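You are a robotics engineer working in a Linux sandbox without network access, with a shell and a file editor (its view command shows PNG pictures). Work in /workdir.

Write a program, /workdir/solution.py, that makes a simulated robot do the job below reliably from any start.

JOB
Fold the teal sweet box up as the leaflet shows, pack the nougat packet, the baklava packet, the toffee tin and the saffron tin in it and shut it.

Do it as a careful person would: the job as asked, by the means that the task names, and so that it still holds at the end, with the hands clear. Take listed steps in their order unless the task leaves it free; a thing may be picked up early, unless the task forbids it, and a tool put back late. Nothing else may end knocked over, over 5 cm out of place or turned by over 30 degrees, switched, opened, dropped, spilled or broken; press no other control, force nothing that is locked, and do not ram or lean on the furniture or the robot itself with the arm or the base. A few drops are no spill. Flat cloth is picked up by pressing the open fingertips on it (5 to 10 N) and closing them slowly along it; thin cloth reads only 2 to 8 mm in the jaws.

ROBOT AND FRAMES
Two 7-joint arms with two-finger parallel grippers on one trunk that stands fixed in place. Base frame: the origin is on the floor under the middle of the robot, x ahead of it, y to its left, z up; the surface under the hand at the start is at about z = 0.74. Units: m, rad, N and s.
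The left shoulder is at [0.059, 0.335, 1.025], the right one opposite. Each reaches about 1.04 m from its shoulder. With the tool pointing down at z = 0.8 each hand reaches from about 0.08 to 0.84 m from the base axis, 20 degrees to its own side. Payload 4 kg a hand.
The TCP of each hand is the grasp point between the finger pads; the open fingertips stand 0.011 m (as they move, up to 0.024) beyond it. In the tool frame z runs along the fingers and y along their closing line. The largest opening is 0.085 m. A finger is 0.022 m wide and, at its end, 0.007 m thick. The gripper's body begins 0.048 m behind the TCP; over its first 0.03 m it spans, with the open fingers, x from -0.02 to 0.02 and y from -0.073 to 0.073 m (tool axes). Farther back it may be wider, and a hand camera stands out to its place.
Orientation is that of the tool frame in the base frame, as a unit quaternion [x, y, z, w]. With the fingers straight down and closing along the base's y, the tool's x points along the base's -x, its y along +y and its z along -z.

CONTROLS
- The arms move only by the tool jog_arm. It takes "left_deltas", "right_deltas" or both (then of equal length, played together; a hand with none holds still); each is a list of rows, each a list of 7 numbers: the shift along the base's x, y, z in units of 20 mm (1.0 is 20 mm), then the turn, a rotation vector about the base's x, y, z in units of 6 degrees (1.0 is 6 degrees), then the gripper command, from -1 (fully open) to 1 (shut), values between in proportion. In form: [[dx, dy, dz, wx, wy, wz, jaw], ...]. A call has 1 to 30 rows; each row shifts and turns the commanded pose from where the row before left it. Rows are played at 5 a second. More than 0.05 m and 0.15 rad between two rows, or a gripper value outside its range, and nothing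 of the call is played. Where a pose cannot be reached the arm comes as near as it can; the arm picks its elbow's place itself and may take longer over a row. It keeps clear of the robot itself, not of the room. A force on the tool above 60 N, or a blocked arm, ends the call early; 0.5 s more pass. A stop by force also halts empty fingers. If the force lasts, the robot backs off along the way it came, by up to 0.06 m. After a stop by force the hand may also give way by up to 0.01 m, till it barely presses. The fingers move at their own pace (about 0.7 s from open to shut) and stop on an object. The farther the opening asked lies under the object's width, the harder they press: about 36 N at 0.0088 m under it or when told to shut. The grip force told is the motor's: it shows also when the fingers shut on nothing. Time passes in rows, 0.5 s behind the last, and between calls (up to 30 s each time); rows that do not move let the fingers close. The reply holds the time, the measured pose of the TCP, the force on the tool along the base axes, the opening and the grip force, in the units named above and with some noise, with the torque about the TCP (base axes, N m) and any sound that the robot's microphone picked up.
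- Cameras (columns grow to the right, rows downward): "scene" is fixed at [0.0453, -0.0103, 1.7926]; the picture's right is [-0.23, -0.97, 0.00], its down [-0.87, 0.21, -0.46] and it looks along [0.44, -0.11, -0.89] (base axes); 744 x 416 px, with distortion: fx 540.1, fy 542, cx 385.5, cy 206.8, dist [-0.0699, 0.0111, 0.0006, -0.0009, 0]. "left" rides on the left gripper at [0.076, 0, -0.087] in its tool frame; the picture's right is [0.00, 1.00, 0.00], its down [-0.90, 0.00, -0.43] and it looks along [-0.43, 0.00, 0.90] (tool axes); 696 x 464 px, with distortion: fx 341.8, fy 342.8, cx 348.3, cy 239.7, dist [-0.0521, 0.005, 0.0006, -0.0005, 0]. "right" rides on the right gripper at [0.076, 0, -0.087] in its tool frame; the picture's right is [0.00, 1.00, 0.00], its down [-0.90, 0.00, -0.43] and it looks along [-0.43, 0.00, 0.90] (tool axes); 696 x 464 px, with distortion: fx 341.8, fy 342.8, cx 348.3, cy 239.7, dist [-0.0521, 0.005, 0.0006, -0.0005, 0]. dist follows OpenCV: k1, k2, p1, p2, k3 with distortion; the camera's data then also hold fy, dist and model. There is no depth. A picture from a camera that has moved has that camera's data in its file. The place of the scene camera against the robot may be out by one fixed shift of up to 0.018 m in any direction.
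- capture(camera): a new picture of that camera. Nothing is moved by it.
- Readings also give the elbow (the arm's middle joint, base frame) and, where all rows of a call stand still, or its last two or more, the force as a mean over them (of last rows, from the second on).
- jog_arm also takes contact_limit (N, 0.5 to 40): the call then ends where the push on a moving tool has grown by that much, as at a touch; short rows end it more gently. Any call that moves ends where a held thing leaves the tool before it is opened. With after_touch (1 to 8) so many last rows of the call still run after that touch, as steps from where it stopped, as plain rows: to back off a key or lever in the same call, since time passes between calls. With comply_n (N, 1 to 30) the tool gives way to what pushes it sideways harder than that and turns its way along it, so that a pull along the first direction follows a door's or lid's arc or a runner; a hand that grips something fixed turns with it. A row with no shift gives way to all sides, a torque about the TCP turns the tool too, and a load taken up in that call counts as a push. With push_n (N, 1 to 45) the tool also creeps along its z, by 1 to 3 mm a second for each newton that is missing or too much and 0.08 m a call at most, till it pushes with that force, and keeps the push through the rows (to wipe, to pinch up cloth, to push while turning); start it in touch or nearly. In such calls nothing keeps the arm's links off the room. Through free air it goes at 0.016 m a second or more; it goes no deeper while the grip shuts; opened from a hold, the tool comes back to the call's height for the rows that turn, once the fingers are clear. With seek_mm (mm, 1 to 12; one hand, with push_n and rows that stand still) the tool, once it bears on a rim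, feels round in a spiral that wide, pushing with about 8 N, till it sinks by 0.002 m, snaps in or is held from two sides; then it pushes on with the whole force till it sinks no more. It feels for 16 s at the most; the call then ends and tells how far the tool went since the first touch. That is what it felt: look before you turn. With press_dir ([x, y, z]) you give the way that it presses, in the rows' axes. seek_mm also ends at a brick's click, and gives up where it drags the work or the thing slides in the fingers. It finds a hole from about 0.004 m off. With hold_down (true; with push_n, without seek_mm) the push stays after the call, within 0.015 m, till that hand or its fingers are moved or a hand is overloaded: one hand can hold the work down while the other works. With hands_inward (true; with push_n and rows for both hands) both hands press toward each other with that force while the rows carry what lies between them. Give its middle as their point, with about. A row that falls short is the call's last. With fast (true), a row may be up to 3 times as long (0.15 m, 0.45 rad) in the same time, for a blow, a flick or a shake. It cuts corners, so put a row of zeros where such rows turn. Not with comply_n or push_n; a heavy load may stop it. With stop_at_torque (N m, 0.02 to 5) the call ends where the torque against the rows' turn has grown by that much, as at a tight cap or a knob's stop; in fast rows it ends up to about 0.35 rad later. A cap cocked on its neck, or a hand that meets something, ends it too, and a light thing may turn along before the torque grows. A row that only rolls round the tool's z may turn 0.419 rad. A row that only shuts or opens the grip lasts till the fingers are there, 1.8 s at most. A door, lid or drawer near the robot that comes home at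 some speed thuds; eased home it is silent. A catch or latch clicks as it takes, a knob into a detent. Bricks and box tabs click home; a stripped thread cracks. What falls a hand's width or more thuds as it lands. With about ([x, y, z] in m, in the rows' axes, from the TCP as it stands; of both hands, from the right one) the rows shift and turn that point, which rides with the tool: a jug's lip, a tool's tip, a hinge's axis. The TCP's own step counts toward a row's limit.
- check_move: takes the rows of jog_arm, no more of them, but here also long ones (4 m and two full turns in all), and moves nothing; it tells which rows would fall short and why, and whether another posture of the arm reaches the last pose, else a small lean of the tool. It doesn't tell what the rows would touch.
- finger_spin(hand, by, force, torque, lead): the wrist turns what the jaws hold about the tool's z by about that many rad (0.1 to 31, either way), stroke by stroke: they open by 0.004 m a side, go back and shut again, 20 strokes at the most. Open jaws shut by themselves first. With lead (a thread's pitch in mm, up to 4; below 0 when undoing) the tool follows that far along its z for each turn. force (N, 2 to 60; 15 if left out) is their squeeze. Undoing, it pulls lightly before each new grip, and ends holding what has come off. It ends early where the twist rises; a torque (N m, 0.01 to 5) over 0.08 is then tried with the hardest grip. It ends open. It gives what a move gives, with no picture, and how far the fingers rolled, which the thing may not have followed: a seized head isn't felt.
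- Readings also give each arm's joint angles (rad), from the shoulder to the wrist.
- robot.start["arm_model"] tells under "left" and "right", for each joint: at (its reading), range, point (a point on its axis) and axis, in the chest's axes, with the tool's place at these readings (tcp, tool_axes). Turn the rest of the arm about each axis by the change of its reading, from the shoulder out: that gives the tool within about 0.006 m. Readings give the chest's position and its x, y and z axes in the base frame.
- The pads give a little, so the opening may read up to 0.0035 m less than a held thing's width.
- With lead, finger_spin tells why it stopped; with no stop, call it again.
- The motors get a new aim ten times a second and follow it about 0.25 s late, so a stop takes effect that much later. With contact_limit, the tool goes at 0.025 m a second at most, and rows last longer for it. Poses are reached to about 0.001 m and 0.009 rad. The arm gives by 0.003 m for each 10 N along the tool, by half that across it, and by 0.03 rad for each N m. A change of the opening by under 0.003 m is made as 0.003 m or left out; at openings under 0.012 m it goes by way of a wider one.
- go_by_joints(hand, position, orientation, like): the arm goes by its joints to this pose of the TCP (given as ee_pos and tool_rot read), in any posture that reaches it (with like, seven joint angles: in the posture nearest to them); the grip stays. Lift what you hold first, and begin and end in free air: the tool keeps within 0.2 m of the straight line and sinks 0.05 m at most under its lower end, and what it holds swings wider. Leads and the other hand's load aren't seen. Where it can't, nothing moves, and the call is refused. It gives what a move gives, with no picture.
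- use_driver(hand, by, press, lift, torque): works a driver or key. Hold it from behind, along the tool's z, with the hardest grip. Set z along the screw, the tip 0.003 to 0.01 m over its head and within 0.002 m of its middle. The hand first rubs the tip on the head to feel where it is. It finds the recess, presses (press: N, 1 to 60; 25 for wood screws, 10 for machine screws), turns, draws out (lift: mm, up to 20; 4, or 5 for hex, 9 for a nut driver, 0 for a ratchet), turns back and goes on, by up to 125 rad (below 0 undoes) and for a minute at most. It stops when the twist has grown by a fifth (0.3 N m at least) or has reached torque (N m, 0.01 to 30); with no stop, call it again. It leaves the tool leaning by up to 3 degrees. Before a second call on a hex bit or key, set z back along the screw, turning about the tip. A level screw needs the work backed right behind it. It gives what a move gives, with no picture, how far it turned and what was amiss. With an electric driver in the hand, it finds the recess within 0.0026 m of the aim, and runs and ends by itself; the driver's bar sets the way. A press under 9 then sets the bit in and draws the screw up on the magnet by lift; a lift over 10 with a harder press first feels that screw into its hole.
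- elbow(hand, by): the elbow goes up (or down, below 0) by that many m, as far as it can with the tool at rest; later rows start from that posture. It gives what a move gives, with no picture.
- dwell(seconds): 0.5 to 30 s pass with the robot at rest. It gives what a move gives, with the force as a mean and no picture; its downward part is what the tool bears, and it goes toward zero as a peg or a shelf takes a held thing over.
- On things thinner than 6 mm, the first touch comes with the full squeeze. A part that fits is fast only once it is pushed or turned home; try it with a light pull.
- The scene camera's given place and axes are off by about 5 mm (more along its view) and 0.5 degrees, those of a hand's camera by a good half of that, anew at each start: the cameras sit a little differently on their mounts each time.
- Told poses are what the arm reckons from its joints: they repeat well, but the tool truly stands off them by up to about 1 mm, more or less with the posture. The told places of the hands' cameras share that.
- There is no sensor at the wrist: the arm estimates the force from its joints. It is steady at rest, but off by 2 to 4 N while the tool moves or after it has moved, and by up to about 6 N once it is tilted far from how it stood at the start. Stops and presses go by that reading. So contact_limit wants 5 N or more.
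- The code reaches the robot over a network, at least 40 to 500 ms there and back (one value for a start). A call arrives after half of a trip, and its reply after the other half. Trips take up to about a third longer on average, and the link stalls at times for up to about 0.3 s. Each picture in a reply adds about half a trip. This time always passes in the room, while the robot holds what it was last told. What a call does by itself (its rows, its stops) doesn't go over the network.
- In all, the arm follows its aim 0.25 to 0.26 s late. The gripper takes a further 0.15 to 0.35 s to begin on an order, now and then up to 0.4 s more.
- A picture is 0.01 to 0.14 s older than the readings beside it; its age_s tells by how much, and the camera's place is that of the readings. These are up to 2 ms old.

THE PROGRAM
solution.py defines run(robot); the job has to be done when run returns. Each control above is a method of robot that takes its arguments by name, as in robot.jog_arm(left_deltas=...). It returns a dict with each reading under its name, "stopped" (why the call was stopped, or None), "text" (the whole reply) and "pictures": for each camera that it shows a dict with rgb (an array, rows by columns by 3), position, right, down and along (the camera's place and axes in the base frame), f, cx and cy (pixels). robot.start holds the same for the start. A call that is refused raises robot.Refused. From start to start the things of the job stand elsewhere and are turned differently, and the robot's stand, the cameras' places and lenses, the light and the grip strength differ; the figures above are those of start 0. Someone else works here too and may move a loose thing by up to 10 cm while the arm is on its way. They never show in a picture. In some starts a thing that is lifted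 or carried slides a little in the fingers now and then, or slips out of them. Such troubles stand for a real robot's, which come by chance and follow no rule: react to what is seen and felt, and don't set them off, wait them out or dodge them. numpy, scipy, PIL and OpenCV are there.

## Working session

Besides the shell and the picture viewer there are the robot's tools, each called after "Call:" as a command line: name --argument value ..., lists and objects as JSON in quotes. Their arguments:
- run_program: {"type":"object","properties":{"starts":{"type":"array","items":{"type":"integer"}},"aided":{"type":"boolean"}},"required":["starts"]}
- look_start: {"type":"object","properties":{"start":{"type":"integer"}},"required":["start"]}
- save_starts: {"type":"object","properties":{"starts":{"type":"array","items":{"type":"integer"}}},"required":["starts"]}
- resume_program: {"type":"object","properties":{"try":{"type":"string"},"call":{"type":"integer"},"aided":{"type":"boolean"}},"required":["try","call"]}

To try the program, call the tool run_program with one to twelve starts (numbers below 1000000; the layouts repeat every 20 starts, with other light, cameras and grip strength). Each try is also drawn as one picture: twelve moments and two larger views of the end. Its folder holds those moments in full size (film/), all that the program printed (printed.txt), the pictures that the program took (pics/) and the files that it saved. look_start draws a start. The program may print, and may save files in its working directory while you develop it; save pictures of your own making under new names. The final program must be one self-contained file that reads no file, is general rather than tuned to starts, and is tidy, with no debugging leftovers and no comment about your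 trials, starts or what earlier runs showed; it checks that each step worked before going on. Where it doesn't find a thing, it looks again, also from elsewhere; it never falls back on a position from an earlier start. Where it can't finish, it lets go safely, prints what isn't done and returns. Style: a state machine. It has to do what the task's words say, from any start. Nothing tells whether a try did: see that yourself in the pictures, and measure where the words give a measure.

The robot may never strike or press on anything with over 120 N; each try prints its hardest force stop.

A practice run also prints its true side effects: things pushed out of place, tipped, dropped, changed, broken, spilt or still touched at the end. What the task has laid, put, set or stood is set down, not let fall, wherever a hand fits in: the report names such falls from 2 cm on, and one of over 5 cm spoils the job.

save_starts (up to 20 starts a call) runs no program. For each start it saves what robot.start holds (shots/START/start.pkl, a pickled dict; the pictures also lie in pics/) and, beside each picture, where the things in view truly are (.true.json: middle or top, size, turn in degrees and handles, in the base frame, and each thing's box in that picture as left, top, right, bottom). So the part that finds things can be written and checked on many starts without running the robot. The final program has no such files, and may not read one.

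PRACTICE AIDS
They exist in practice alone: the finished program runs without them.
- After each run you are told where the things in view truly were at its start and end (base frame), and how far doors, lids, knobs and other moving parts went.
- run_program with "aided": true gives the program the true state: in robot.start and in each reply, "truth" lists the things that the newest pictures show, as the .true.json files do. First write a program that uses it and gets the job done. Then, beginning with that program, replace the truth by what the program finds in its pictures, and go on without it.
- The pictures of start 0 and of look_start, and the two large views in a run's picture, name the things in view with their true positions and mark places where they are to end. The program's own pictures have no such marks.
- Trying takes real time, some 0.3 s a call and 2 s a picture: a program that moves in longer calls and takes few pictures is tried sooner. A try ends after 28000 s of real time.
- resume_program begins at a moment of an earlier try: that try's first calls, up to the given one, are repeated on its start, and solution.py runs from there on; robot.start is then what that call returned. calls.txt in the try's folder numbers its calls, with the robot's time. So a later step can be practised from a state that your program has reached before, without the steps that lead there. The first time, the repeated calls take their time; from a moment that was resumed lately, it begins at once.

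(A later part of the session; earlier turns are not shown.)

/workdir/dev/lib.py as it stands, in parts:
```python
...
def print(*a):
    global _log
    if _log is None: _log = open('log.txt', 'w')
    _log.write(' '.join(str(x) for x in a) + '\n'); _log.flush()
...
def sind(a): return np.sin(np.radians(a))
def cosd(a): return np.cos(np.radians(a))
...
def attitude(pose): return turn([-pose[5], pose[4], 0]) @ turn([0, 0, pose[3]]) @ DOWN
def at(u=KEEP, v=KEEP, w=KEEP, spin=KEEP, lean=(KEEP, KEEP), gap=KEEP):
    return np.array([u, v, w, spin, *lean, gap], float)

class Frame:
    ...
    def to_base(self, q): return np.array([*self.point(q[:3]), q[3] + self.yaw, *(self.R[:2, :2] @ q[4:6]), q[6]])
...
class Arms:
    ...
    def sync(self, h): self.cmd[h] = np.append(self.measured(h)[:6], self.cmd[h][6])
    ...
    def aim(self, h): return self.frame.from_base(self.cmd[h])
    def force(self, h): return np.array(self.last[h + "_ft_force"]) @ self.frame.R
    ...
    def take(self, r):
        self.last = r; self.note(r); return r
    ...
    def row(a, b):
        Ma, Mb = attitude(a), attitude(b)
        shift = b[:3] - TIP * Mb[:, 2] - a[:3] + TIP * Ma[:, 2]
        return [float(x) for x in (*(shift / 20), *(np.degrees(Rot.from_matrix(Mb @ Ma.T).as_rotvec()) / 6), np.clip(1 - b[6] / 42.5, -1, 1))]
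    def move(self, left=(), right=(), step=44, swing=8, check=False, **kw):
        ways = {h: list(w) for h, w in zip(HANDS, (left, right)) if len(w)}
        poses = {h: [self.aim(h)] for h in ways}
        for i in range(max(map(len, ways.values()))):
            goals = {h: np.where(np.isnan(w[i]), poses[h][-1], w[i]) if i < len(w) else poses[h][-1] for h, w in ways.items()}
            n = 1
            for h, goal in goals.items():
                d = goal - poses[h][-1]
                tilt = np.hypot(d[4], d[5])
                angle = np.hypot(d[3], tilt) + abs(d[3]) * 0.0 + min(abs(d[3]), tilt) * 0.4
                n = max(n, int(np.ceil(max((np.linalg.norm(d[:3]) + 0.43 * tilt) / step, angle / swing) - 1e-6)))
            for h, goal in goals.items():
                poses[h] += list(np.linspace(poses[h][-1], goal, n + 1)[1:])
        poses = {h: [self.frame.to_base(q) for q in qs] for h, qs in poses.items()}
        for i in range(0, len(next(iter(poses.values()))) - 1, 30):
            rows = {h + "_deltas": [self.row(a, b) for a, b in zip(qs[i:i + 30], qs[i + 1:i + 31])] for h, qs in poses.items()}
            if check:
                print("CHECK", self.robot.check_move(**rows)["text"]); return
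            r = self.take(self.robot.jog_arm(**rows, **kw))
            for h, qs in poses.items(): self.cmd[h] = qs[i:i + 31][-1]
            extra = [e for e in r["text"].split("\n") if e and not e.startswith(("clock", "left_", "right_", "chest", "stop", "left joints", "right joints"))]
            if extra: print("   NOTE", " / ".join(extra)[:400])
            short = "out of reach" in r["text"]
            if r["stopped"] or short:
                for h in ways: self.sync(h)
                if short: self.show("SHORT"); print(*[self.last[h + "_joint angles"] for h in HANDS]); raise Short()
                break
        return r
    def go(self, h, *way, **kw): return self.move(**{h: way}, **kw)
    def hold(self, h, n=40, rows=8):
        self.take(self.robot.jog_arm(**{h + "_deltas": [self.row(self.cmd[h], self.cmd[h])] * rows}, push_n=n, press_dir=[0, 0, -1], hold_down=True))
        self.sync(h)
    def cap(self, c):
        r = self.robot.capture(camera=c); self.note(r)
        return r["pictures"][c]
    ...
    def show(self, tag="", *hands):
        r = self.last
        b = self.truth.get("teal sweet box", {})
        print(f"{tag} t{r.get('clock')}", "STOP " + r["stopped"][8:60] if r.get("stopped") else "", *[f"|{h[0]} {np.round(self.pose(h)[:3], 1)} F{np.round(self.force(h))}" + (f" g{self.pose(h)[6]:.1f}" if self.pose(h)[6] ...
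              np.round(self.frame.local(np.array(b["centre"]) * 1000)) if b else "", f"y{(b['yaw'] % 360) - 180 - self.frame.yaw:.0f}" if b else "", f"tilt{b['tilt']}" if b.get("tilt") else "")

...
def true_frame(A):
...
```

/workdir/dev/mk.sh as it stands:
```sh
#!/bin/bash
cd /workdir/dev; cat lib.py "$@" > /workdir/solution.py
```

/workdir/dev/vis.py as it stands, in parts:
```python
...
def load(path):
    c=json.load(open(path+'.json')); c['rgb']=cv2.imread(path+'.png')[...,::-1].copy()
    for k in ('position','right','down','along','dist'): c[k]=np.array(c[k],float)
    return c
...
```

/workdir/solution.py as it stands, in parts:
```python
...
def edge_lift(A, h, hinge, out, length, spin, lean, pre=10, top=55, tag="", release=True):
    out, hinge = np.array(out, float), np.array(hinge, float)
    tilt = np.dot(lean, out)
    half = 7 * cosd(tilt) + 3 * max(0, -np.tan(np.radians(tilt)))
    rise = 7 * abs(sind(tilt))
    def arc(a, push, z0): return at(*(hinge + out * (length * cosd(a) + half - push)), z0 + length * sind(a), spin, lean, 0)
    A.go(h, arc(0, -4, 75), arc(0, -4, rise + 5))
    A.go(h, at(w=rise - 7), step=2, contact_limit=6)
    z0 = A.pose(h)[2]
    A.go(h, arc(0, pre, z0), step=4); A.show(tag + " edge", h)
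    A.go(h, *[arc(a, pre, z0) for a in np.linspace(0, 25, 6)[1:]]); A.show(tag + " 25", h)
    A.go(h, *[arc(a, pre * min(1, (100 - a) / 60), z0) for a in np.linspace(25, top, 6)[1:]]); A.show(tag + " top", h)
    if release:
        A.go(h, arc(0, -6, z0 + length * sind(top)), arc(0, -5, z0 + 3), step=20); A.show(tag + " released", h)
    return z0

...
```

View /workdir/tmp/a.png

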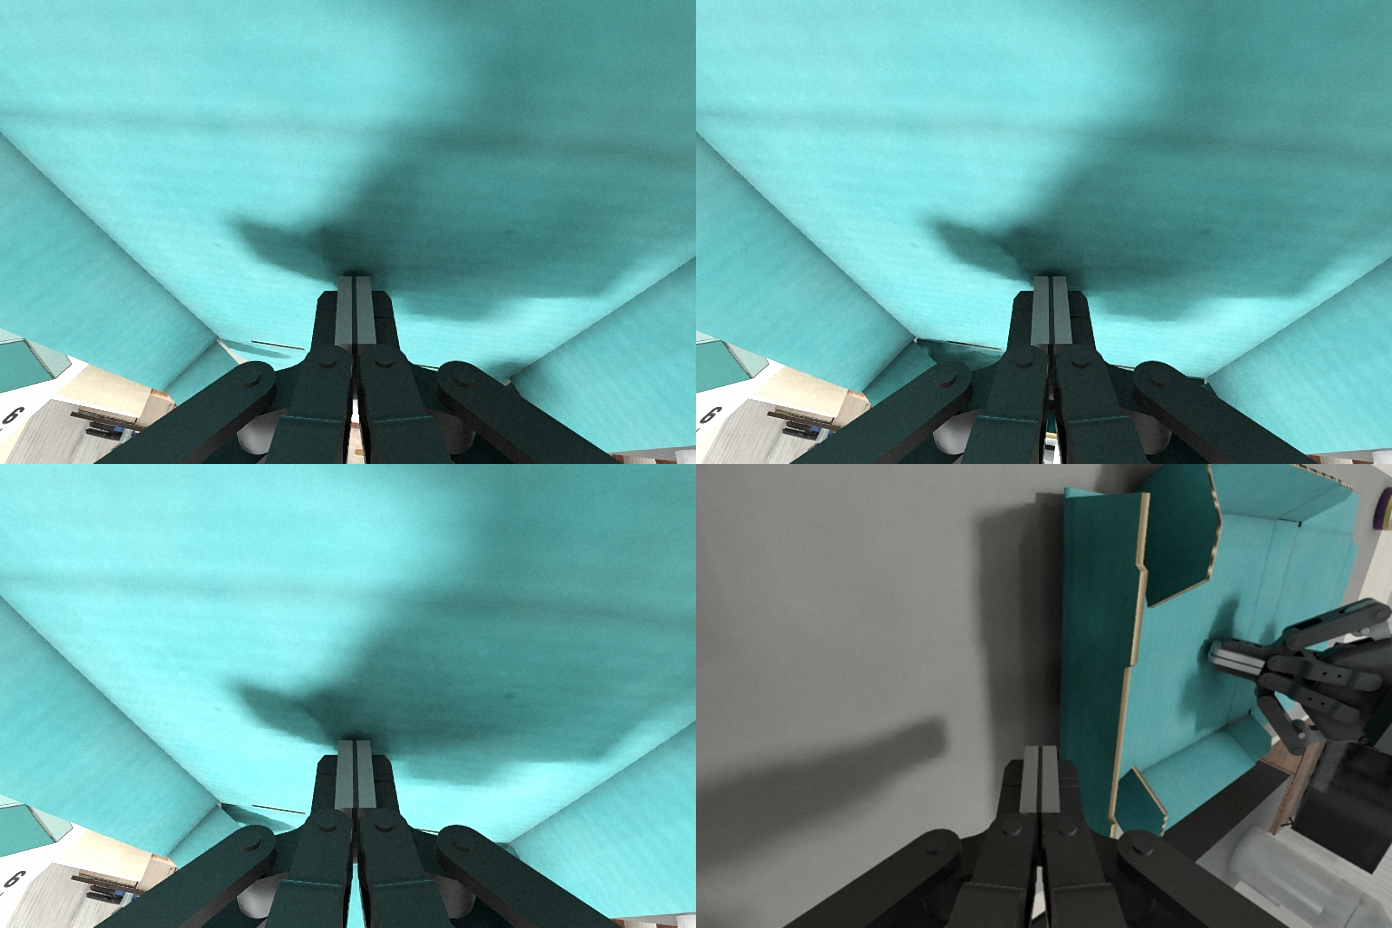

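```bash
cd /workdir/dev; python3 - <<'E'
s=open('lib.py').read()
old=s[s.index("    def hold(self"):s.index("    def cap(self")]
new='''    def press(self, h, shift=(0, 0), before=0, n=40):
        still = self.row(self.cmd[h], self.cmd[h])
        slide = [float(x) for x in self.frame.R @ [*shift, 0] / 60] + still[3:]
        self.take(self.robot.jog_arm(**{h + "_deltas": [still] * before + [slide] * 3 + [still] * 2}, push_n=n, press_dir=[0, 0, -1], hold_down=True))
        self.sync(h)
    def brace(self, h, pull=(0, 0)):
        error = self.force(h)[:2] + pull
        if np.linalg.norm(error) > 5: self.press(h, np.clip(0.55 * error, -12, 12))
        self.show("brace", h)
    def let_go(self, h, up=45):
        self.go(h, at(w=self.aim(h)[2] + up), at(), at()); self.show(f"letgo {np.round(self.aim(h)[:3],1)}", h); self.sync(h)
    def give(self, h): return self.pose(h)[:3] - self.aim(h)[:3]
'''
s=s.replace(old,new)
s=s.replace("step=44, swing=8, check","step=44, swing=8, jaw=99, check").replace("angle / swing) - 1e-6","angle / swing, abs(d[6]) / jaw) - 1e-6")
open('lib.py','w').write(s)
E
cat > st.py <<'E'

SHOULDER = {L: np.array([59, 335, 1025]), R: np.array([59, -335, 1025])}
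def reachable(A, h, pose, most=722):
    pose = pose.copy()
    for _ in range(45):
        q = A.frame.to_base(at(*pose[:3], 0, pose[4:6], 0))
        if np.linalg.norm(q[:3] - 334 * attitude(q)[:, 2] - SHOULDER[h]) < most: break
        pose[4] -= 1
    return pose

def edge_lift(A, h, hinge, out, length, spin, pre=9, top=48, tag=""):
    out, hinge = np.array(out, float), np.array(hinge, float)
    lean = reachable(A, h, at(*(hinge + out * (length + 16)), 0, spin, out * 2))[4:6]
    tilt = np.dot(lean, out)
    half = 7 * cosd(tilt) + 3 * max(0, -np.tan(np.radians(tilt)))
    rise = 7 * abs(sind(tilt))
    def arc(a, push, z0): return at(*(hinge + out * (length * cosd(a) + half - push)), z0 + length * sind(a), spin, lean, 0)
    A.go(h, arc(0, -5, 75), arc(0, -5, rise + 4))
    A.go(h, at(w=rise - 6), step=2, contact_limit=6)
    z0 = A.pose(h)[2]
    A.go(h, arc(0, 0, z0), arc(0, pre, z0 - 1), step=5); A.show(f"{tag} lean{lean} z0 {z0:.1f} edge {np.round(A.give(h),1)}", h)
    missing = pre - A.give(h)[:2] @ out
    hinge = hinge - out * missing
    A.go(h, arc(0, pre, z0 - 1), *[arc(a, pre, z0) for a in np.linspace(0, 25, 6)[1:]]); A.show(f"{tag} 25 {np.round(A.give(h),1)}", h)
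    A.go(h, *[arc(a, pre * min(1, (100 - a) / 60), z0) for a in np.linspace(25, top, 5)[1:]], arc(0, -16, z0 + length * sind(top)), step=20); A.show(tag + " released", h)
    return z0, lean, hinge

def fold_side(A, s):
    h, V = L, 45
    A.brace(R, (s * 7, 0))
    z0, lean, hinge = edge_lift(A, h, (s * 96.5, V), (s, 0), 47, 270, tag=f"side{s}")
    A.go(h, at(s * 164, V, z0 + 2), step=25)
    A.go(h, *[at(s * u, V, z0 + w) for u, w in ((152, 2), (146, 8), (136, 19), (118, 27), (100, 28), (76, 25))], step=14); A.show(f"over {np.round(A.give(h),1)}", h)
    A.go(h, at(s * 100, V, 45), at(s * 118, V, 85)); A.show("off", h)

def ear_pose(A, h, s, e, a, spin0, w=None, r=42):
    off = 12
    u = 100 - r * sind(a) + off * cosd(a) + 14 * max(0, 1 - a / 30)
    v = 88 + r * cosd(a) + off * sind(a)
    return reachable(A, h, at(s * u, e * v, 9 + 8 * sind(a) if w is None else w, spin0 + s * e * a * 0.6, (s * 12 * cosd(a), e * (16 + 4 * sind(a))), 0))

def fold_ear(A, h, s, e, spin0, most=145):
    p = ear_pose(A, h, s, e, 0, spin0); p[0] += s * 4; p = reachable(A, h, p)
    A.go(h, p + at(0, 0, 75, 0, (0, 0), 0), p); A.show(f"ear{s}{e} down {p[4:6]}", h)
    for grp in ((0, 20, 45), (70, 95, 120, most)):
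        A.go(h, *[ear_pose(A, h, s, e, a, spin0) for a in grp], step=20); A.show(f"  ear {np.round(A.give(h),1)}", h)
    A.go(h, ear_pose(A, h, s, e, 105, spin0), ear_pose(A, h, s, e, 70, spin0), at(v=e * 125, w=85, spin=spin0 + s * e * 20)); A.show("  ear off", h)

def bite_pose(vo, zo, lean, g, u=0):
    d = 57.1 - np.sqrt(57.1 ** 2 - (g / 2 - 4.9) ** 2)
    return at(u, vo - g / 2 * cosd(lean) - d * sind(lean), zo + g / 2 * sind(lean) - d * cosd(lean), lean=(0, lean), gap=g)

def front(A, centre, top, g):
    h = L
    A.brace(R, (0, 4))
    z0, lean, hinge = edge_lift(A, h, (0, centre), (0, 1), 194 - centre, 180, pre=6, top=top, tag="front")
    A.go(h, at(0, 210, 5, lean=(0, 20)), step=25)
    for grp in (((185, 5, 28), (160, 6.5, 38)), ((135, 7, 40),), ((122, 14, 42), (112, 26, 46))):
        A.go(h, *[at(0, v, z, lean=(0, l)) for v, z, l in grp], step=12); A.show(f"raise {np.round(A.give(h),1)}", h)
    A.go(h, at(0, 111, 36, lean=(0, 50)), at(gap=g)); A.show("open", h)
    A.cap(L)
    A.go(h, bite_pose(91, 31, 50, g), step=8); A.show(f"in {np.round(A.give(h),1)}", h)
    A.cap(L)
    A.go(h, *[bite_pose(91, 31, l, g) for l in (42, 34, 26)], swing=5); A.show(f"26 {np.round(A.give(h),1)}", h)
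    A.cap(L)
    A.go(h, *[bite_pose(91, 31, l, g) for l in (18, 9, 0)], swing=5); A.show(f"0 {np.round(A.give(h),1)}", h)
    A.cap(L)
    A.go(h, bite_pose(92, 20, 0, 28), bite_pose(92, 12, 0, 18), jaw=3); A.show(f"18 {np.round(A.give(h),1)}", h)
    A.go(h, bite_pose(93, 9, 0, 12), jaw=3); A.show(f"12 {np.round(A.give(h),1)}", h)
    A.go(h, at(v=88.5, gap=7), at(), at()); A.show(f"7 {np.round(A.give(h),1)} {A.last['left_gripper_force']}", h)
    A.cap(L)
    A.go(h, at(gap=30), at(), at(w=90)); A.show("free")

def fold_flap(A, h, hinge, out, length, spin, tag, holder=L):
    out = np.array(out, float)
    A.brace(holder, out * 7)
    z0, lean, hinge = edge_lift(A, h, hinge, out, length, spin, pre=10, tag=tag)
    def P(d, w): return at(*(hinge + out * d), z0 + w)
    A.go(h, P(length + 20, 2), step=25)
    A.go(h, *[P(d, w) for d, w in ((length + 8, 2), (length + 2, 7), (32, 16), (18, 23), (2, 25), (-12, 23))], step=12); A.show(f"over {np.round(A.give(h),1)}", h)
    A.go(h, P(-20, 16), P(-25, 8), step=6); A.show(f"flat {np.round(A.give(h),1)}", h)
    A.go(h, P(-26, 2), at(), at(), step=3); A.show(f"flat2 {np.round(A.give(h),1)}", h)
    A.go(h, P(-22, 18), P(-5, 30), P(12, 36), P(18, 75), step=20); A.show("off", h)
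E
cat > e8.py <<'E'

def run(robot):
    A = Arms(robot)
    k = layout(A)
    if k in (3, 5):
        A.cap("scene"); true_frame(A)
        A.move(left=[at(-30, 30, 220, 270, (0, 10), 0), at(0, -195, 70, lean=(-8, 30)), at(w=11)], right=[at(-100, -330, 220, -270, (0, 0), 0), at(-150, -300, 150), at(-150, -265, 100)]); A.show("above")
        A.cap("scene")
        A.press(L, (-1.5, 5), 4); A.show("press")
        fold_flap(A, R, (-92, -265), (-1, 0), 40, -270, "near wing")
        A.go(R, at(0, -310, 90))
        fold_flap(A, R, (92, -265), (1, 0), 40, -270, "far wing")
        A.cap("scene"); true_frame(A)
        fold_flap(A, R, (0, -312.7), (0, -1), 39.3, -180, "flap")
        A.let_go(L)
        A.cap(R); A.cap("scene"); A.show("end")
        return
    true_frame(A)
    A.move(left=[at(-100, 220, 200, 270, (0, 0), 0), at(-150, 45, 100)], right=[at(-30, -220, 200, -270, (0, -10), 0), at(0, -20, 11, lean=(-8, -30))]); A.show("above")
    A.cap("scene")
    A.press(R, (-3, -5), 4); A.show("press")
    fold_side(A, -1)
    A.go(L, at(0, 70, 95))
    fold_side(A, 1)
    true_frame(A)
    A.brace(R, (0, 0))
    fold_ear(A, L, 1, 1, 180)
    fold_ear(A, L, -1, 1, 180)
    A.cap("scene")
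    true_frame(A)
    front(A, *{0: (105, 48, 38), 7: (125, 55, 38), 2: (143, 60, 44)}[k])
    A.let_go(R)
    A.cap(L); A.cap("scene"); A.show("end")
E
cat >> lib.py <<'E'
LAYOUTS = [(0.493,-0.027),(0.609,-0.049),(0.506,0.046),(0.461,0.033),(0.447,0.043),(0.649,0.129),(0.462,0.139),(0.656,0.044),(0.565,-0.034),(0.493,0.194),(0.586,0.065),(0.561,0.018),(0.604,-0.018),(0.633,0.126),(0.601,0.048),(0.534,0.099),(0.589,0.002),(0.498,-0.003),(0.506,0.13),(0.559,-0.014)]
def layout(A):
    return int(np.argmin(np.linalg.norm(np.array(LAYOUTS) - A.truth["teal sweet box"]["centre"][:2], axis=1)))
E
cat > fake.py <<'E'
"""Dry run of solution.py on a contact-free stand-in: checks row limits, counts time."""
import sys, pickle, json, numpy as np, os, importlib.util
from scipy.spatial.transform import Rotation as Rot
class Fake:
    class Refused(Exception): pass
    def __init__(s, k):
        s.start = pickle.load(open(f'/workdir/shots/{k}/start.pkl', 'rb'))
        tr = {}
        for c in ('scene', 'left', 'right'):
            j = json.load(open(f'/workdir/shots/{k}/pics/000_{c}.true.json'))
            for t in (j if isinstance(j, list) else j.get('things', j.get('truth'))): tr[t['name']] = t
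        s.start['truth'] = list(tr.values())
        s.r = dict(s.start); s.r['clock'] = 0.0; s.r['text'] = ''; s.calls = 0
    def jog_arm(s, left_deltas=None, right_deltas=None, **kw):
        r = dict(s.r); n = 0; s.calls += 1
        for h, rows in (('left', left_deltas), ('right', right_deltas)):
            if rows is None: continue
            n = len(rows); assert 1 <= n <= 30
            p = np.array(r[h + '_ee_pos']); q = Rot.from_quat(r[h + '_tool_rot'])
            for w in rows:
                w = np.array(w); assert np.isfinite(w).all(), w
                m = 3 if kw.get('fast') else 1
                assert np.linalg.norm(w[:3]) * .02 <= .05 * m and np.radians(np.linalg.norm(w[3:6]) * 6) <= .15 * m and abs(w[6]) <= 1, w
                p = p + w[:3] * .02; q = Rot.from_rotvec(np.radians(w[3:6] * 6)) * q
            r[h + '_ee_pos'] = list(p); r[h + '_tool_rot'] = list(q.as_quat()); r[h + '_finger_gap'] = (1 - w[6]) * .0425
        r['clock'] = round(r['clock'] + n * .2 + .65, 1); r['stopped'] = None; s.r = r
        return r
    def capture(s, camera): s.r = dict(s.r, clock=round(s.r['clock'] + .2, 1)); return dict(s.r, pictures=s.start['pictures'])
os.chdir('/workdir/tmp')
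for k in sys.argv[1:]:
    sp = importlib.util.spec_from_file_location('sol', '/workdir/solution.py'); m = importlib.util.module_from_spec(sp); sp.loader.exec_module(m)
    f = Fake(int(k)); m.run(f); print(k, 'ok', f.r['clock'], f.calls)
E
./mk.sh st.py e8.py; python3 fake.py 0 7 2 3 5
```

```text
0 ok 94.3 48
7 ok 94.3 48
2 ok 94.8 48
3 ok 73.9 38
5 ok 73.9 38
```

Call:
run_program --starts '[0,7,2,3,5]' --aided true

```text
start 0: the program ran to its end; ended at 100 s after 57 calls; force stops 0; side effects: none; picture: runs/009_start0/film.png
truly, at the start (base frame, m): teal sweet box middle [0.493, -0.027, 0.745], turned 178.0 degrees; nougat packet middle [0.588, 0.276, 0.754], turned -2.0 degrees; teal sweet box inside top [0.493, -0.029, 0.747], turned 178.0 degrees; baklava packet middle [0.361, -0.489, 0.753], turned -121.0 degrees; toffee tin middle [0.412, 0.365, 0.749], turned 15.0 degrees; saffron tin middle [0.612, -0.437, 0.753], turned -107.0 degrees; teal sweet box inner wall middle [0.498, 0.143, 0.745], turned to 0.0 degrees (shut 90.0, open 0.0); teal sweet box wall top middle [0.497, 0.116, 0.745], turned to -0.0 degrees (shut 90.0, open 0.0); teal sweet box front wall middle [0.496, 0.089, 0.745], turned to -0.0 degrees (shut 90.0, open 0.0); teal sweet box left front ear middle [0.617, 0.086, 0.745], turned to -0.0 degrees (shut 90.0, open 0.0); teal sweet box right front ear middle [0.376, 0.094, 0.745], turned to -0.0 degrees (shut 90.0, open 0.0); teal sweet box lid middle [0.486, -0.253, 0.745], turned to 0.0 degrees (shut 90.0, open 0.0); teal sweet box back wall middle [0.489, -0.143, 0.745], turned to -0.0 degrees (shut 90.0, open 0.0); teal sweet box left lid wing middle [0.596, -0.26, 0.745], turned to 0.0 degrees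 (shut 90.0, open 0.0); teal sweet box right lid wing middle [0.375, -0.253, 0.745], turned to 0.0 degrees (shut 90.0, open 0.0); teal sweet box lid flap middle [0.482, -0.359, 0.745], turned to 0.0 degrees (shut 90.0, open 0.0)
truly, at the end (base frame, m): teal sweet box middle [0.493, -0.028, 0.745], turned 178.0 degrees; nougat packet middle [0.588, 0.276, 0.754], turned -2.0 degrees; teal sweet box inside top [0.493, -0.029, 0.747], turned 178.0 degrees; baklava packet middle [0.361, -0.489, 0.753], turned -121.0 degrees; toffee tin middle [0.412, 0.365, 0.749], turned 15.0 degrees; grey work mat middle [0.491, -0.087, 0.742], turned -92.0 degrees; teal sweet box back wall middle [0.49, -0.143, 0.746], turned to 0.1 degrees (shut 90.0, open 0.0); teal sweet box front wall middle [0.496, 0.088, 0.746], turned to 1.7 degrees (shut 90.0, open 0.0); teal sweet box left front ear middle [0.58, 0.068, 0.78], turned to 70.3 degrees (shut 90.0, open 0.0); teal sweet box wall top middle [0.497, 0.115, 0.747], turned to -0.9 degrees (shut 90.0, open 0.0); teal sweet box left side middle [0.601, -0.031, 0.767], turned to 60.8 degrees (shut 90.0, open 0.0); teal sweet box right side middle [0.372, -0.024, 0.746], turned to 0.1 degrees (shut 90.0, open 0.0); teal sweet box inner wall middle [0.498, 0.142, 0.747], turned to -0.2 degrees (shut 90.0, open 0.0); teal sweet box left back ear middle [0.598, -0.146, 0.766], turned to -0.3 degrees (shut 90.0, open 0.0); teal sweet box right back ear middle [0.369, -0.139, 0.746], turned to 0.1 degrees (shut 90.0, open 0.0); teal sweet box right front ear middle [0.376, 0.093, 0.746], turned to 0.0 degrees (shut 90.0, open 0.0)
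truly, parts that move: teal sweet box inner wall turns from 90 (shut) to 0 (open) degrees: 0 at the start, -1.2 to 9.3 on the way, -0.2 at the end; teal sweet box wall top turns from 90 (shut) to 0 (open) degrees: -0 at the start, -1.5 to 10.2 on the way, -0.9 at the end; teal sweet box front wall turns from 90 (shut) to 0 (open) degrees: -0 at the start, -0 to 11.8 on the way, 1.7 at the end; teal sweet box left front ear turns from 90 (shut) to 0 (open) degrees: -0 at the start, -0.3 to 137.7 on the way, 70.3 at the end; teal sweet box right front ear turns from 90 (shut) to 0 (open) degrees: -0 at the start, -0 to -0 on the way, 0 at the end; teal sweet box lid turns from 90 (shut) to 0 (open) degrees: 0 at the start, -0.1 to 0 on the way, -0.1 at the end; teal sweet box back wall turns from 90 (shut) to 0 (open) degrees: -0 at the start, -0 to 0.1 on the way, 0.1 at the end; teal sweet box left lid wing turns from 90 (shut) to 0 (open) degrees: 0 at the start, 0 to 0 on the way, 0 at the end

start 7: the program ran to its end; ended at 96 s after 57 calls; force stops 0; side effects: none; picture: runs/009_start7/film.png
truly, at the start (base frame, m): teal sweet box middle [0.656, 0.044, 0.745], turned 179.0 degrees; nougat packet middle [0.564, 0.391, 0.753], turned -37.0 degrees; teal sweet box inside top [0.656, 0.042, 0.747], turned 179.0 degrees; baklava packet middle [0.486, -0.383, 0.754], turned 114.0 degrees; toffee tin middle [0.724, 0.28, 0.753], turned -132.0 degrees; saffron tin middle [0.571, -0.39, 0.753], turned -74.0 degrees; teal sweet box right lid wing middle [0.543, -0.184, 0.745], turned to 0.0 degrees (shut 90.0, open 0.0); teal sweet box right back ear middle [0.535, -0.07, 0.745], turned to 0.0 degrees (shut 90.0, open 0.0); teal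 sweet box inner wall middle [0.658, 0.214, 0.745], turned to 0.0 degrees (shut 90.0, open 0.0); teal sweet box lid middle [0.654, -0.182, 0.745], turned to 0.0 degrees (shut 90.0, open 0.0); teal sweet box right front ear middle [0.537, 0.163, 0.745], turned to -0.0 degrees (shut 90.0, open 0.0); teal sweet box wall top middle [0.658, 0.187, 0.745], turned to -0.0 degrees (shut 90.0, open 0.0); teal sweet box front wall middle [0.658, 0.16, 0.745], turned to -0.0 degrees (shut 90.0, open 0.0); teal sweet box back wall middle [0.655, -0.072, 0.745], turned to -0.0 degrees (shut 90.0, open 0.0); teal sweet box lid flap middle [0.653, -0.288, 0.745], turned to 0.0 degrees (shut 90.0, open 0.0); grey work mat middle [0.656, -0.016, 0.742], turned -91.0 degrees
truly, at the end (base frame, m): teal sweet box middle [0.661, 0.035, 0.745], turned 178.0 degrees; nougat packet middle [0.564, 0.391, 0.753], turned -36.0 degrees; teal sweet box inside top [0.661, 0.033, 0.747], turned 178.0 degrees; baklava packet middle [0.486, -0.383, 0.754], turned 114.0 degrees; toffee tin middle [0.724, 0.281, 0.753], turned -132.0 degrees; saffron tin middle [0.571, -0.39, 0.753], turned -74.0 degrees; grey work mat middle [0.656, -0.016, 0.742], turned -91.0 degrees; teal sweet box back wall middle [0.657, -0.081, 0.746], turned to 0.1 degrees (shut 90.0, open 0.0); teal sweet box right side middle [0.553, 0.038, 0.767], turned to 62.2 degrees (shut 90.0, open 0.0); teal sweet box inner wall middle [0.665, 0.185, 0.771], turned to 63.5 degrees (shut 90.0, open 0.0); teal sweet box right front ear middle [0.58, 0.134, 0.78], turned to 72.7 degrees (shut 90.0, open 0.0); teal sweet box front wall middle [0.664, 0.151, 0.746], turned to 0.1 degrees (shut 90.0, open 0.0); teal sweet box left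 front ear middle [0.746, 0.13, 0.779], turned to 71.4 degrees (shut 90.0, open 0.0); teal sweet box wall top middle [0.665, 0.178, 0.747], turned to 16.6 degrees (shut 90.0, open 0.0); teal sweet box right back ear middle [0.55, -0.077, 0.767], turned to -0.6 degrees (shut 90.0, open 0.0); teal sweet box left side middle [0.768, 0.032, 0.767], turned to 63.7 degrees (shut 90.0, open 0.0)
truly, parts that move: teal sweet box right lid wing turns from 90 (shut) to 0 (open) degrees: 0 at the start, 0 to 0 on the way, 0 at the end; teal sweet box right back ear turns from 90 (shut) to 0 (open) degrees: 0 at the start, -0.6 to 0.1 on the way, -0.6 at the end; teal sweet box inner wall turns from 90 (shut) to 0 (open) degrees: 0 at the start, -1.5 to 118.6 on the way, 63.5 at the end; teal sweet box lid turns from 90 (shut) to 0 (open) degrees: 0 at the start, 0 to 0 on the way, -0 at the end; teal sweet box right front ear turns from 90 (shut) to 0 (open) degrees: -0 at the start, -0.6 to 144.6 on the way, 72.7 at the end; teal sweet box wall top turns from 90 (shut) to 0 (open) degrees: -0 at the start, -0 to 35.2 on the way, 16.6 at the end; teal sweet box front wall turns from 90 (shut) to 0 (open) degrees: -0 at the start, -0 to 8 on the way, 0.1 at the end; teal sweet box back wall turns from 90 (shut) to 0 (open) degrees: -0 at the start, -0 to 0.2 on the way, 0.1 at the end

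start 2: the program ran to its end; ended at 115 s after 58 calls; force stops 1, the hardest at 72 N; side effects: none; picture: runs/009_start2/film.png
truly, at the start (base frame, m): teal sweet box middle [0.506, 0.046, 0.745], turned -179.0 degrees; nougat packet middle [0.618, 0.392, 0.752], turned 2.0 degrees; teal sweet box inside top [0.506, 0.045, 0.747], turned -179.0 degrees; baklava packet middle [0.38, -0.351, 0.754], turned 83.0 degrees; toffee tin middle [0.375, 0.328, 0.753], turned -130.0 degrees; saffron tin middle [0.642, -0.374, 0.753], turned 72.0 degrees; teal sweet box wall top middle [0.503, 0.19, 0.745], turned to -0.0 degrees (shut 90.0, open 0.0); teal sweet box inner wall middle [0.503, 0.217, 0.745], turned to 0.0 degrees (shut 90.0, open 0.0); teal sweet box front wall middle [0.504, 0.162, 0.745], turned to -0.0 degrees (shut 90.0, open 0.0); teal sweet box lid middle [0.511, -0.18, 0.745], turned to 0.0 degrees (shut 90.0, open 0.0); teal sweet box left front ear middle [0.624, 0.166, 0.745], turned to -0.0 degrees (shut 90.0, open 0.0); teal sweet box right front ear middle [0.383, 0.161, 0.745], turned to -0.0 degrees (shut 90.0, open 0.0); teal sweet box lid flap middle [0.513, -0.286, 0.745], turned to 0.0 degrees (shut 90.0, open 0.0); teal sweet box right lid wing middle [0.4, -0.185, 0.745], turned to 0.0 degrees (shut 90.0, open 0.0); teal sweet box left lid wing middle [0.621, -0.181, 0.745], turned to 0.0 degrees (shut 90.0, open 0.0); teal sweet box back wall middle [0.508, -0.069, 0.745], turned to -0.0 degrees (shut 90.0, open 0.0)
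truly, at the end (base frame, m): teal sweet box middle [0.509, -0.015, 0.745], turned -179.0 degrees; teal sweet box inside top [0.509, -0.017, 0.747], turned -179.0 degrees; baklava packet middle [0.38, -0.352, 0.754], turned 83.0 degrees; toffee tin middle [0.375, 0.328, 0.753], turned -130.0 degrees; teal sweet box inner wall middle [0.505, 0.129, 0.781], turned to 7.4 degrees (shut 90.0, open 0.0); grey work mat middle [0.507, -0.013, 0.742], turned -89.0 degrees; teal sweet box wall top middle [0.506, 0.125, 0.754], turned to 69.3 degrees (shut 90.0, open 0.0); teal sweet box front wall middle [0.506, 0.101, 0.748], turned to 6.6 degrees (shut 90.0, open 0.0); teal sweet box left front ear middle [0.589, 0.083, 0.78], turned to 75.1 degrees (shut 90.0, open 0.0); teal sweet box left side middle [0.617, -0.012, 0.767], turned to 62.8 degrees (shut 90.0, open 0.0); teal sweet box right side middle [0.389, -0.018, 0.746], turned to 0.1 degrees (shut 90.0, open 0.0); teal sweet box back wall middle [0.512, -0.131, 0.745], turned to 0.0 degrees (shut 90.0, open 0.0); teal sweet box right front ear middle [0.386, 0.099, 0.746], turned to 0.1 degrees (shut 90.0, open 0.0); teal sweet box right back ear middle [0.392, -0.133, 0.746], turned to 0.1 degrees (shut 90.0, open 0.0); teal sweet box lid middle [0.515, -0.241, 0.745], turned to -0.0 degrees (shut 90.0, open 0.0); teal sweet box right lid wing middle [0.404, -0.247, 0.745], turned to 0.0 degrees (shut 90.0, open 0.0)
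truly, parts that move: teal sweet box wall top turns from 90 (shut) to 0 (open) degrees: -0 at the start, -0 to 123 on the way, 69.3 at the end; teal sweet box inner wall turns from 90 (shut) to 0 (open) degrees: 0 at the start, 0 to 20.4 on the way, 7.4 at the end; teal sweet box front wall turns from 90 (shut) to 0 (open) degrees: -0 at the start, -0.1 to 19.6 on the way, 6.6 at the end; teal sweet box lid turns from 90 (shut) to 0 (open) degrees: 0 at the start, 0 to 0 on the way, -0 at the end; teal sweet box left front ear turns from 90 (shut) to 0 (open) degrees: -0 at the start, -0 to 141.9 on the way, 75.1 at the end; teal sweet box right front ear turns from 90 (shut) to 0 (open) degrees: -0 at the start, -0 to 0.1 on the way, 0.1 at the end; teal sweet box lid flap turns from 90 (shut) to 0 (open) degrees: 0 at the start, 0 to 0 on the way, 0 at the end; teal sweet box right lid wing turns from 90 (shut) to 0 (open) degrees: 0 at the start, 0 to 0 on the way, 0 at the end

start 3: the program ran to its end; ended at 81 s after 43 calls; force stops 0; side effects: none; picture: runs/009_start3/film.png
truly, at the start (base frame, m): teal sweet box middle [0.461, 0.033, 0.745], turned 180.0 degrees; nougat packet middle [0.528, 0.401, 0.752], turned 55.0 degrees; teal sweet box inside top [0.461, 0.031, 0.747], turned 180.0 degrees; baklava packet middle [0.358, -0.403, 0.754], turned -55.0 degrees; toffee tin middle [0.428, 0.268, 0.753], turned 12.0 degrees; saffron tin middle [0.56, -0.407, 0.753], turned 102.0 degrees; teal sweet box inner wall middle [0.461, 0.203, 0.745], turned to 0.0 degrees (shut 90.0, open 0.0); teal sweet box wall top middle [0.461, 0.176, 0.745], turned to -0.0 degrees (shut 90.0, open 0.0); teal sweet box front wall middle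 [0.461, 0.149, 0.745], turned to -0.0 degrees (shut 90.0, open 0.0); teal sweet box left front ear middle [0.582, 0.15, 0.745], turned to -0.0 degrees (shut 90.0, open 0.0); teal sweet box lid middle [0.461, -0.193, 0.745], turned to 0.0 degrees (shut 90.0, open 0.0); teal sweet box left lid wing middle [0.571, -0.197, 0.745], turned to 0.0 degrees (shut 90.0, open 0.0); teal sweet box right front ear middle [0.341, 0.151, 0.745], turned to -0.0 degrees (shut 90.0, open 0.0); teal sweet box back wall middle [0.461, -0.083, 0.745], turned to -0.0 degrees (shut 90.0, open 0.0); teal sweet box lid flap middle [0.46, -0.299, 0.745], turned to 0.0 degrees (shut 90.0, open 0.0); teal sweet box left side middle [0.582, 0.033, 0.745], turned to 0.0 degrees (shut 90.0, open 0.0)
truly, at the end (base frame, m): teal sweet box middle [0.462, 0.034, 0.746], turned 180.0 degrees; nougat packet middle [0.528, 0.402, 0.752], turned 55.0 degrees; teal sweet box inside top [0.462, 0.032, 0.747], turned 180.0 degrees; baklava packet middle [0.359, -0.402, 0.754], turned -55.0 degrees; toffee tin middle [0.429, 0.268, 0.753], turned 12.0 degrees; saffron tin middle [0.561, -0.407, 0.753], turned 102.0 degrees; teal sweet box lid middle [0.462, -0.193, 0.745], turned to 0.0 degrees (shut 90.0, open 0.0); teal sweet box back wall middle [0.462, -0.082, 0.746], turned to -0.1 degrees (shut 90.0, open 0.0); teal sweet box lid flap middle [0.462, -0.277, 0.765], turned to 94.6 degrees (shut 90.0, open 0.0); teal sweet box right lid wing middle [0.372, -0.196, 0.764], turned to 95.0 degrees (shut 90.0, open 0.0); teal sweet box left lid wing middle [0.553, -0.196, 0.764], turned to 93.6 degrees (shut 90.0, open 0.0); grey work mat middle [0.461, -0.027, 0.742], turned -90.0 degrees; teal sweet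 box right back ear middle [0.342, -0.081, 0.746], turned to -0.0 degrees (shut 90.0, open 0.0); teal sweet box left back ear middle [0.583, -0.082, 0.746], turned to 0.0 degrees (shut 90.0, open 0.0); teal sweet box right side middle [0.342, 0.034, 0.746], turned to 0.0 degrees (shut 90.0, open 0.0); teal sweet box left side middle [0.583, 0.033, 0.746], turned to 0.0 degrees (shut 90.0, open 0.0)
truly, parts that move: teal sweet box inner wall turns from 90 (shut) to 0 (open) degrees: 0 at the start, 0 to 0 on the way, 0 at the end; teal sweet box wall top turns from 90 (shut) to 0 (open) degrees: -0 at the start, -0 to -0 on the way, -0 at the end; teal sweet box front wall turns from 90 (shut) to 0 (open) degrees: -0 at the start, -0 to -0 on the way, -0 at the end; teal sweet box left front ear turns from 90 (shut) to 0 (open) degrees: -0 at the start, -0 to -0 on the way, -0 at the end; teal sweet box lid turns from 90 (shut) to 0 (open) degrees: 0 at the start, 0 to 0.1 on the way, 0 at the end; teal sweet box left lid wing turns from 90 (shut) to 0 (open) degrees: 0 at the start, 0 to 172 on the way, 93.6 at the end; teal sweet box right front ear turns from 90 (shut) to 0 (open) degrees: -0 at the start, -0 to -0 on the way, -0 at the end; teal sweet box back wall turns from 90 (shut) to 0 (open) degrees: -0 at the start, -0.1 to -0 on the way, -0.1 at the end

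start 5: the program ran to its end; ended at 79 s after 43 calls; force stops 0; side effects: none; picture: runs/009_start5/film.png
truly, at the start (base frame, m): teal sweet box middle [0.649, 0.129, 0.745], turned 177.0 degrees; nougat packet middle [0.604, 0.545, 0.75], turned 36.0 degrees; teal sweet box inside top [0.649, 0.128, 0.747], turned 177.0 degrees; baklava packet middle [0.61, -0.377, 0.75], turned 9.0 degrees; toffee tin middle [0.731, 0.431, 0.753], turned 42.0 degrees; saffron tin middle [0.658, -0.282, 0.753], turned -64.0 degrees; teal sweet box right front ear middle [0.534, 0.252, 0.745], turned to -0.0 degrees (shut 90.0, open 0.0); teal sweet box right side middle [0.528, 0.135, 0.745], turned to 0.0 degrees (shut 90.0, open 0.0); teal sweet box front wall middle [0.654, 0.245, 0.745], turned to -0.0 degrees (shut 90.0, open 0.0); teal sweet box wall top middle [0.655, 0.272, 0.745], turned to -0.0 degrees (shut 90.0, open 0.0); teal sweet box inner wall middle [0.656, 0.299, 0.745], turned to 0.0 degrees (shut 90.0, open 0.0); teal sweet box right lid wing middle [0.528, -0.095, 0.745], turned to 0.0 degrees (shut 90.0, open 0.0); teal sweet box right back ear middle [0.523, 0.019, 0.745], turned to 0.0 degrees (shut 90.0, open 0.0); grey work mat middle [0.646, 0.07, 0.742], turned -93.0 degrees; teal sweet box lid flap middle [0.634, -0.203, 0.745], turned to 0.0 degrees (shut 90.0, open 0.0); teal sweet box lid middle [0.639, -0.097, 0.745], turned to 0.0 degrees (shut 90.0, open 0.0)
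truly, at the end (base frame, m): teal sweet box middle [0.653, 0.128, 0.746], turned 177.0 degrees; nougat packet middle [0.604, 0.545, 0.75], turned 36.0 degrees; teal sweet box inside top [0.653, 0.126, 0.747], turned 177.0 degrees; baklava packet middle [0.61, -0.377, 0.75], turned 9.0 degrees; toffee tin middle [0.732, 0.431, 0.753], turned 42.0 degrees; saffron tin middle [0.659, -0.283, 0.753], turned -64.0 degrees; teal sweet box lid middle [0.642, -0.098, 0.745], turned to 0.0 degrees (shut 90.0, open 0.0); teal sweet box back wall middle [0.647, 0.012, 0.746], turned to -0.1 degrees (shut 90.0, open 0.0); teal sweet box lid flap middle [0.638, -0.184, 0.765], turned to 93.0 degrees (shut 90.0, open 0.0); teal sweet box left lid wing middle [0.733, -0.106, 0.764], turned to 93.0 degrees (shut 90.0, open 0.0); teal sweet box right lid wing middle [0.531, -0.096, 0.746], turned to 0.2 degrees (shut 90.0, open 0.0); grey work mat middle [0.647, 0.069, 0.742], turned -92.0 degrees; teal sweet box right back ear middle [0.527, 0.018, 0.746], turned to -0.0 degrees (shut 90.0, open 0.0); teal sweet box left back ear middle [0.768, 0.007, 0.746], turned to 0.0 degrees (shut 90.0, open 0.0); teal sweet box right side middle [0.533, 0.134, 0.746], turned to -0.0 degrees (shut 90.0, open 0.0); teal sweet box left side middle [0.774, 0.122, 0.746], turned to 0.0 degrees (shut 90.0, open 0.0)
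truly, parts that move: teal sweet box right front ear turns from 90 (shut) to 0 (open) degrees: -0 at the start, -0 to -0 on the way, -0 at the end; teal sweet box right side turns from 90 (shut) to 0 (open) degrees: 0 at the start, 0 to 0 on the way, -0 at the end; teal sweet box front wall turns from 90 (shut) to 0 (open) degrees: -0 at the start, -0 to -0 on the way, -0 at the end; teal sweet box wall top turns from 90 (shut) to 0 (open) degrees: -0 at the start, -0 to -0 on the way, -0 at the end; teal sweet box inner wall turns from 90 (shut) to 0 (open) degrees: 0 at the start, 0 to 0 on the way, 0 at the end; teal sweet box right lid wing turns from 90 (shut) to 0 (open) degrees: 0 at the start, 0 to 0.2 on the way, 0.2 at the end; teal sweet box right back ear turns from 90 (shut) to 0 (open) degrees: 0 at the start, 0 to 0 on the way, -0 at the end; teal sweet box lid flap turns from 90 (shut) to 0 (open) degrees: 0 at the start, 0 to 172 on the way, 93 at the end
```

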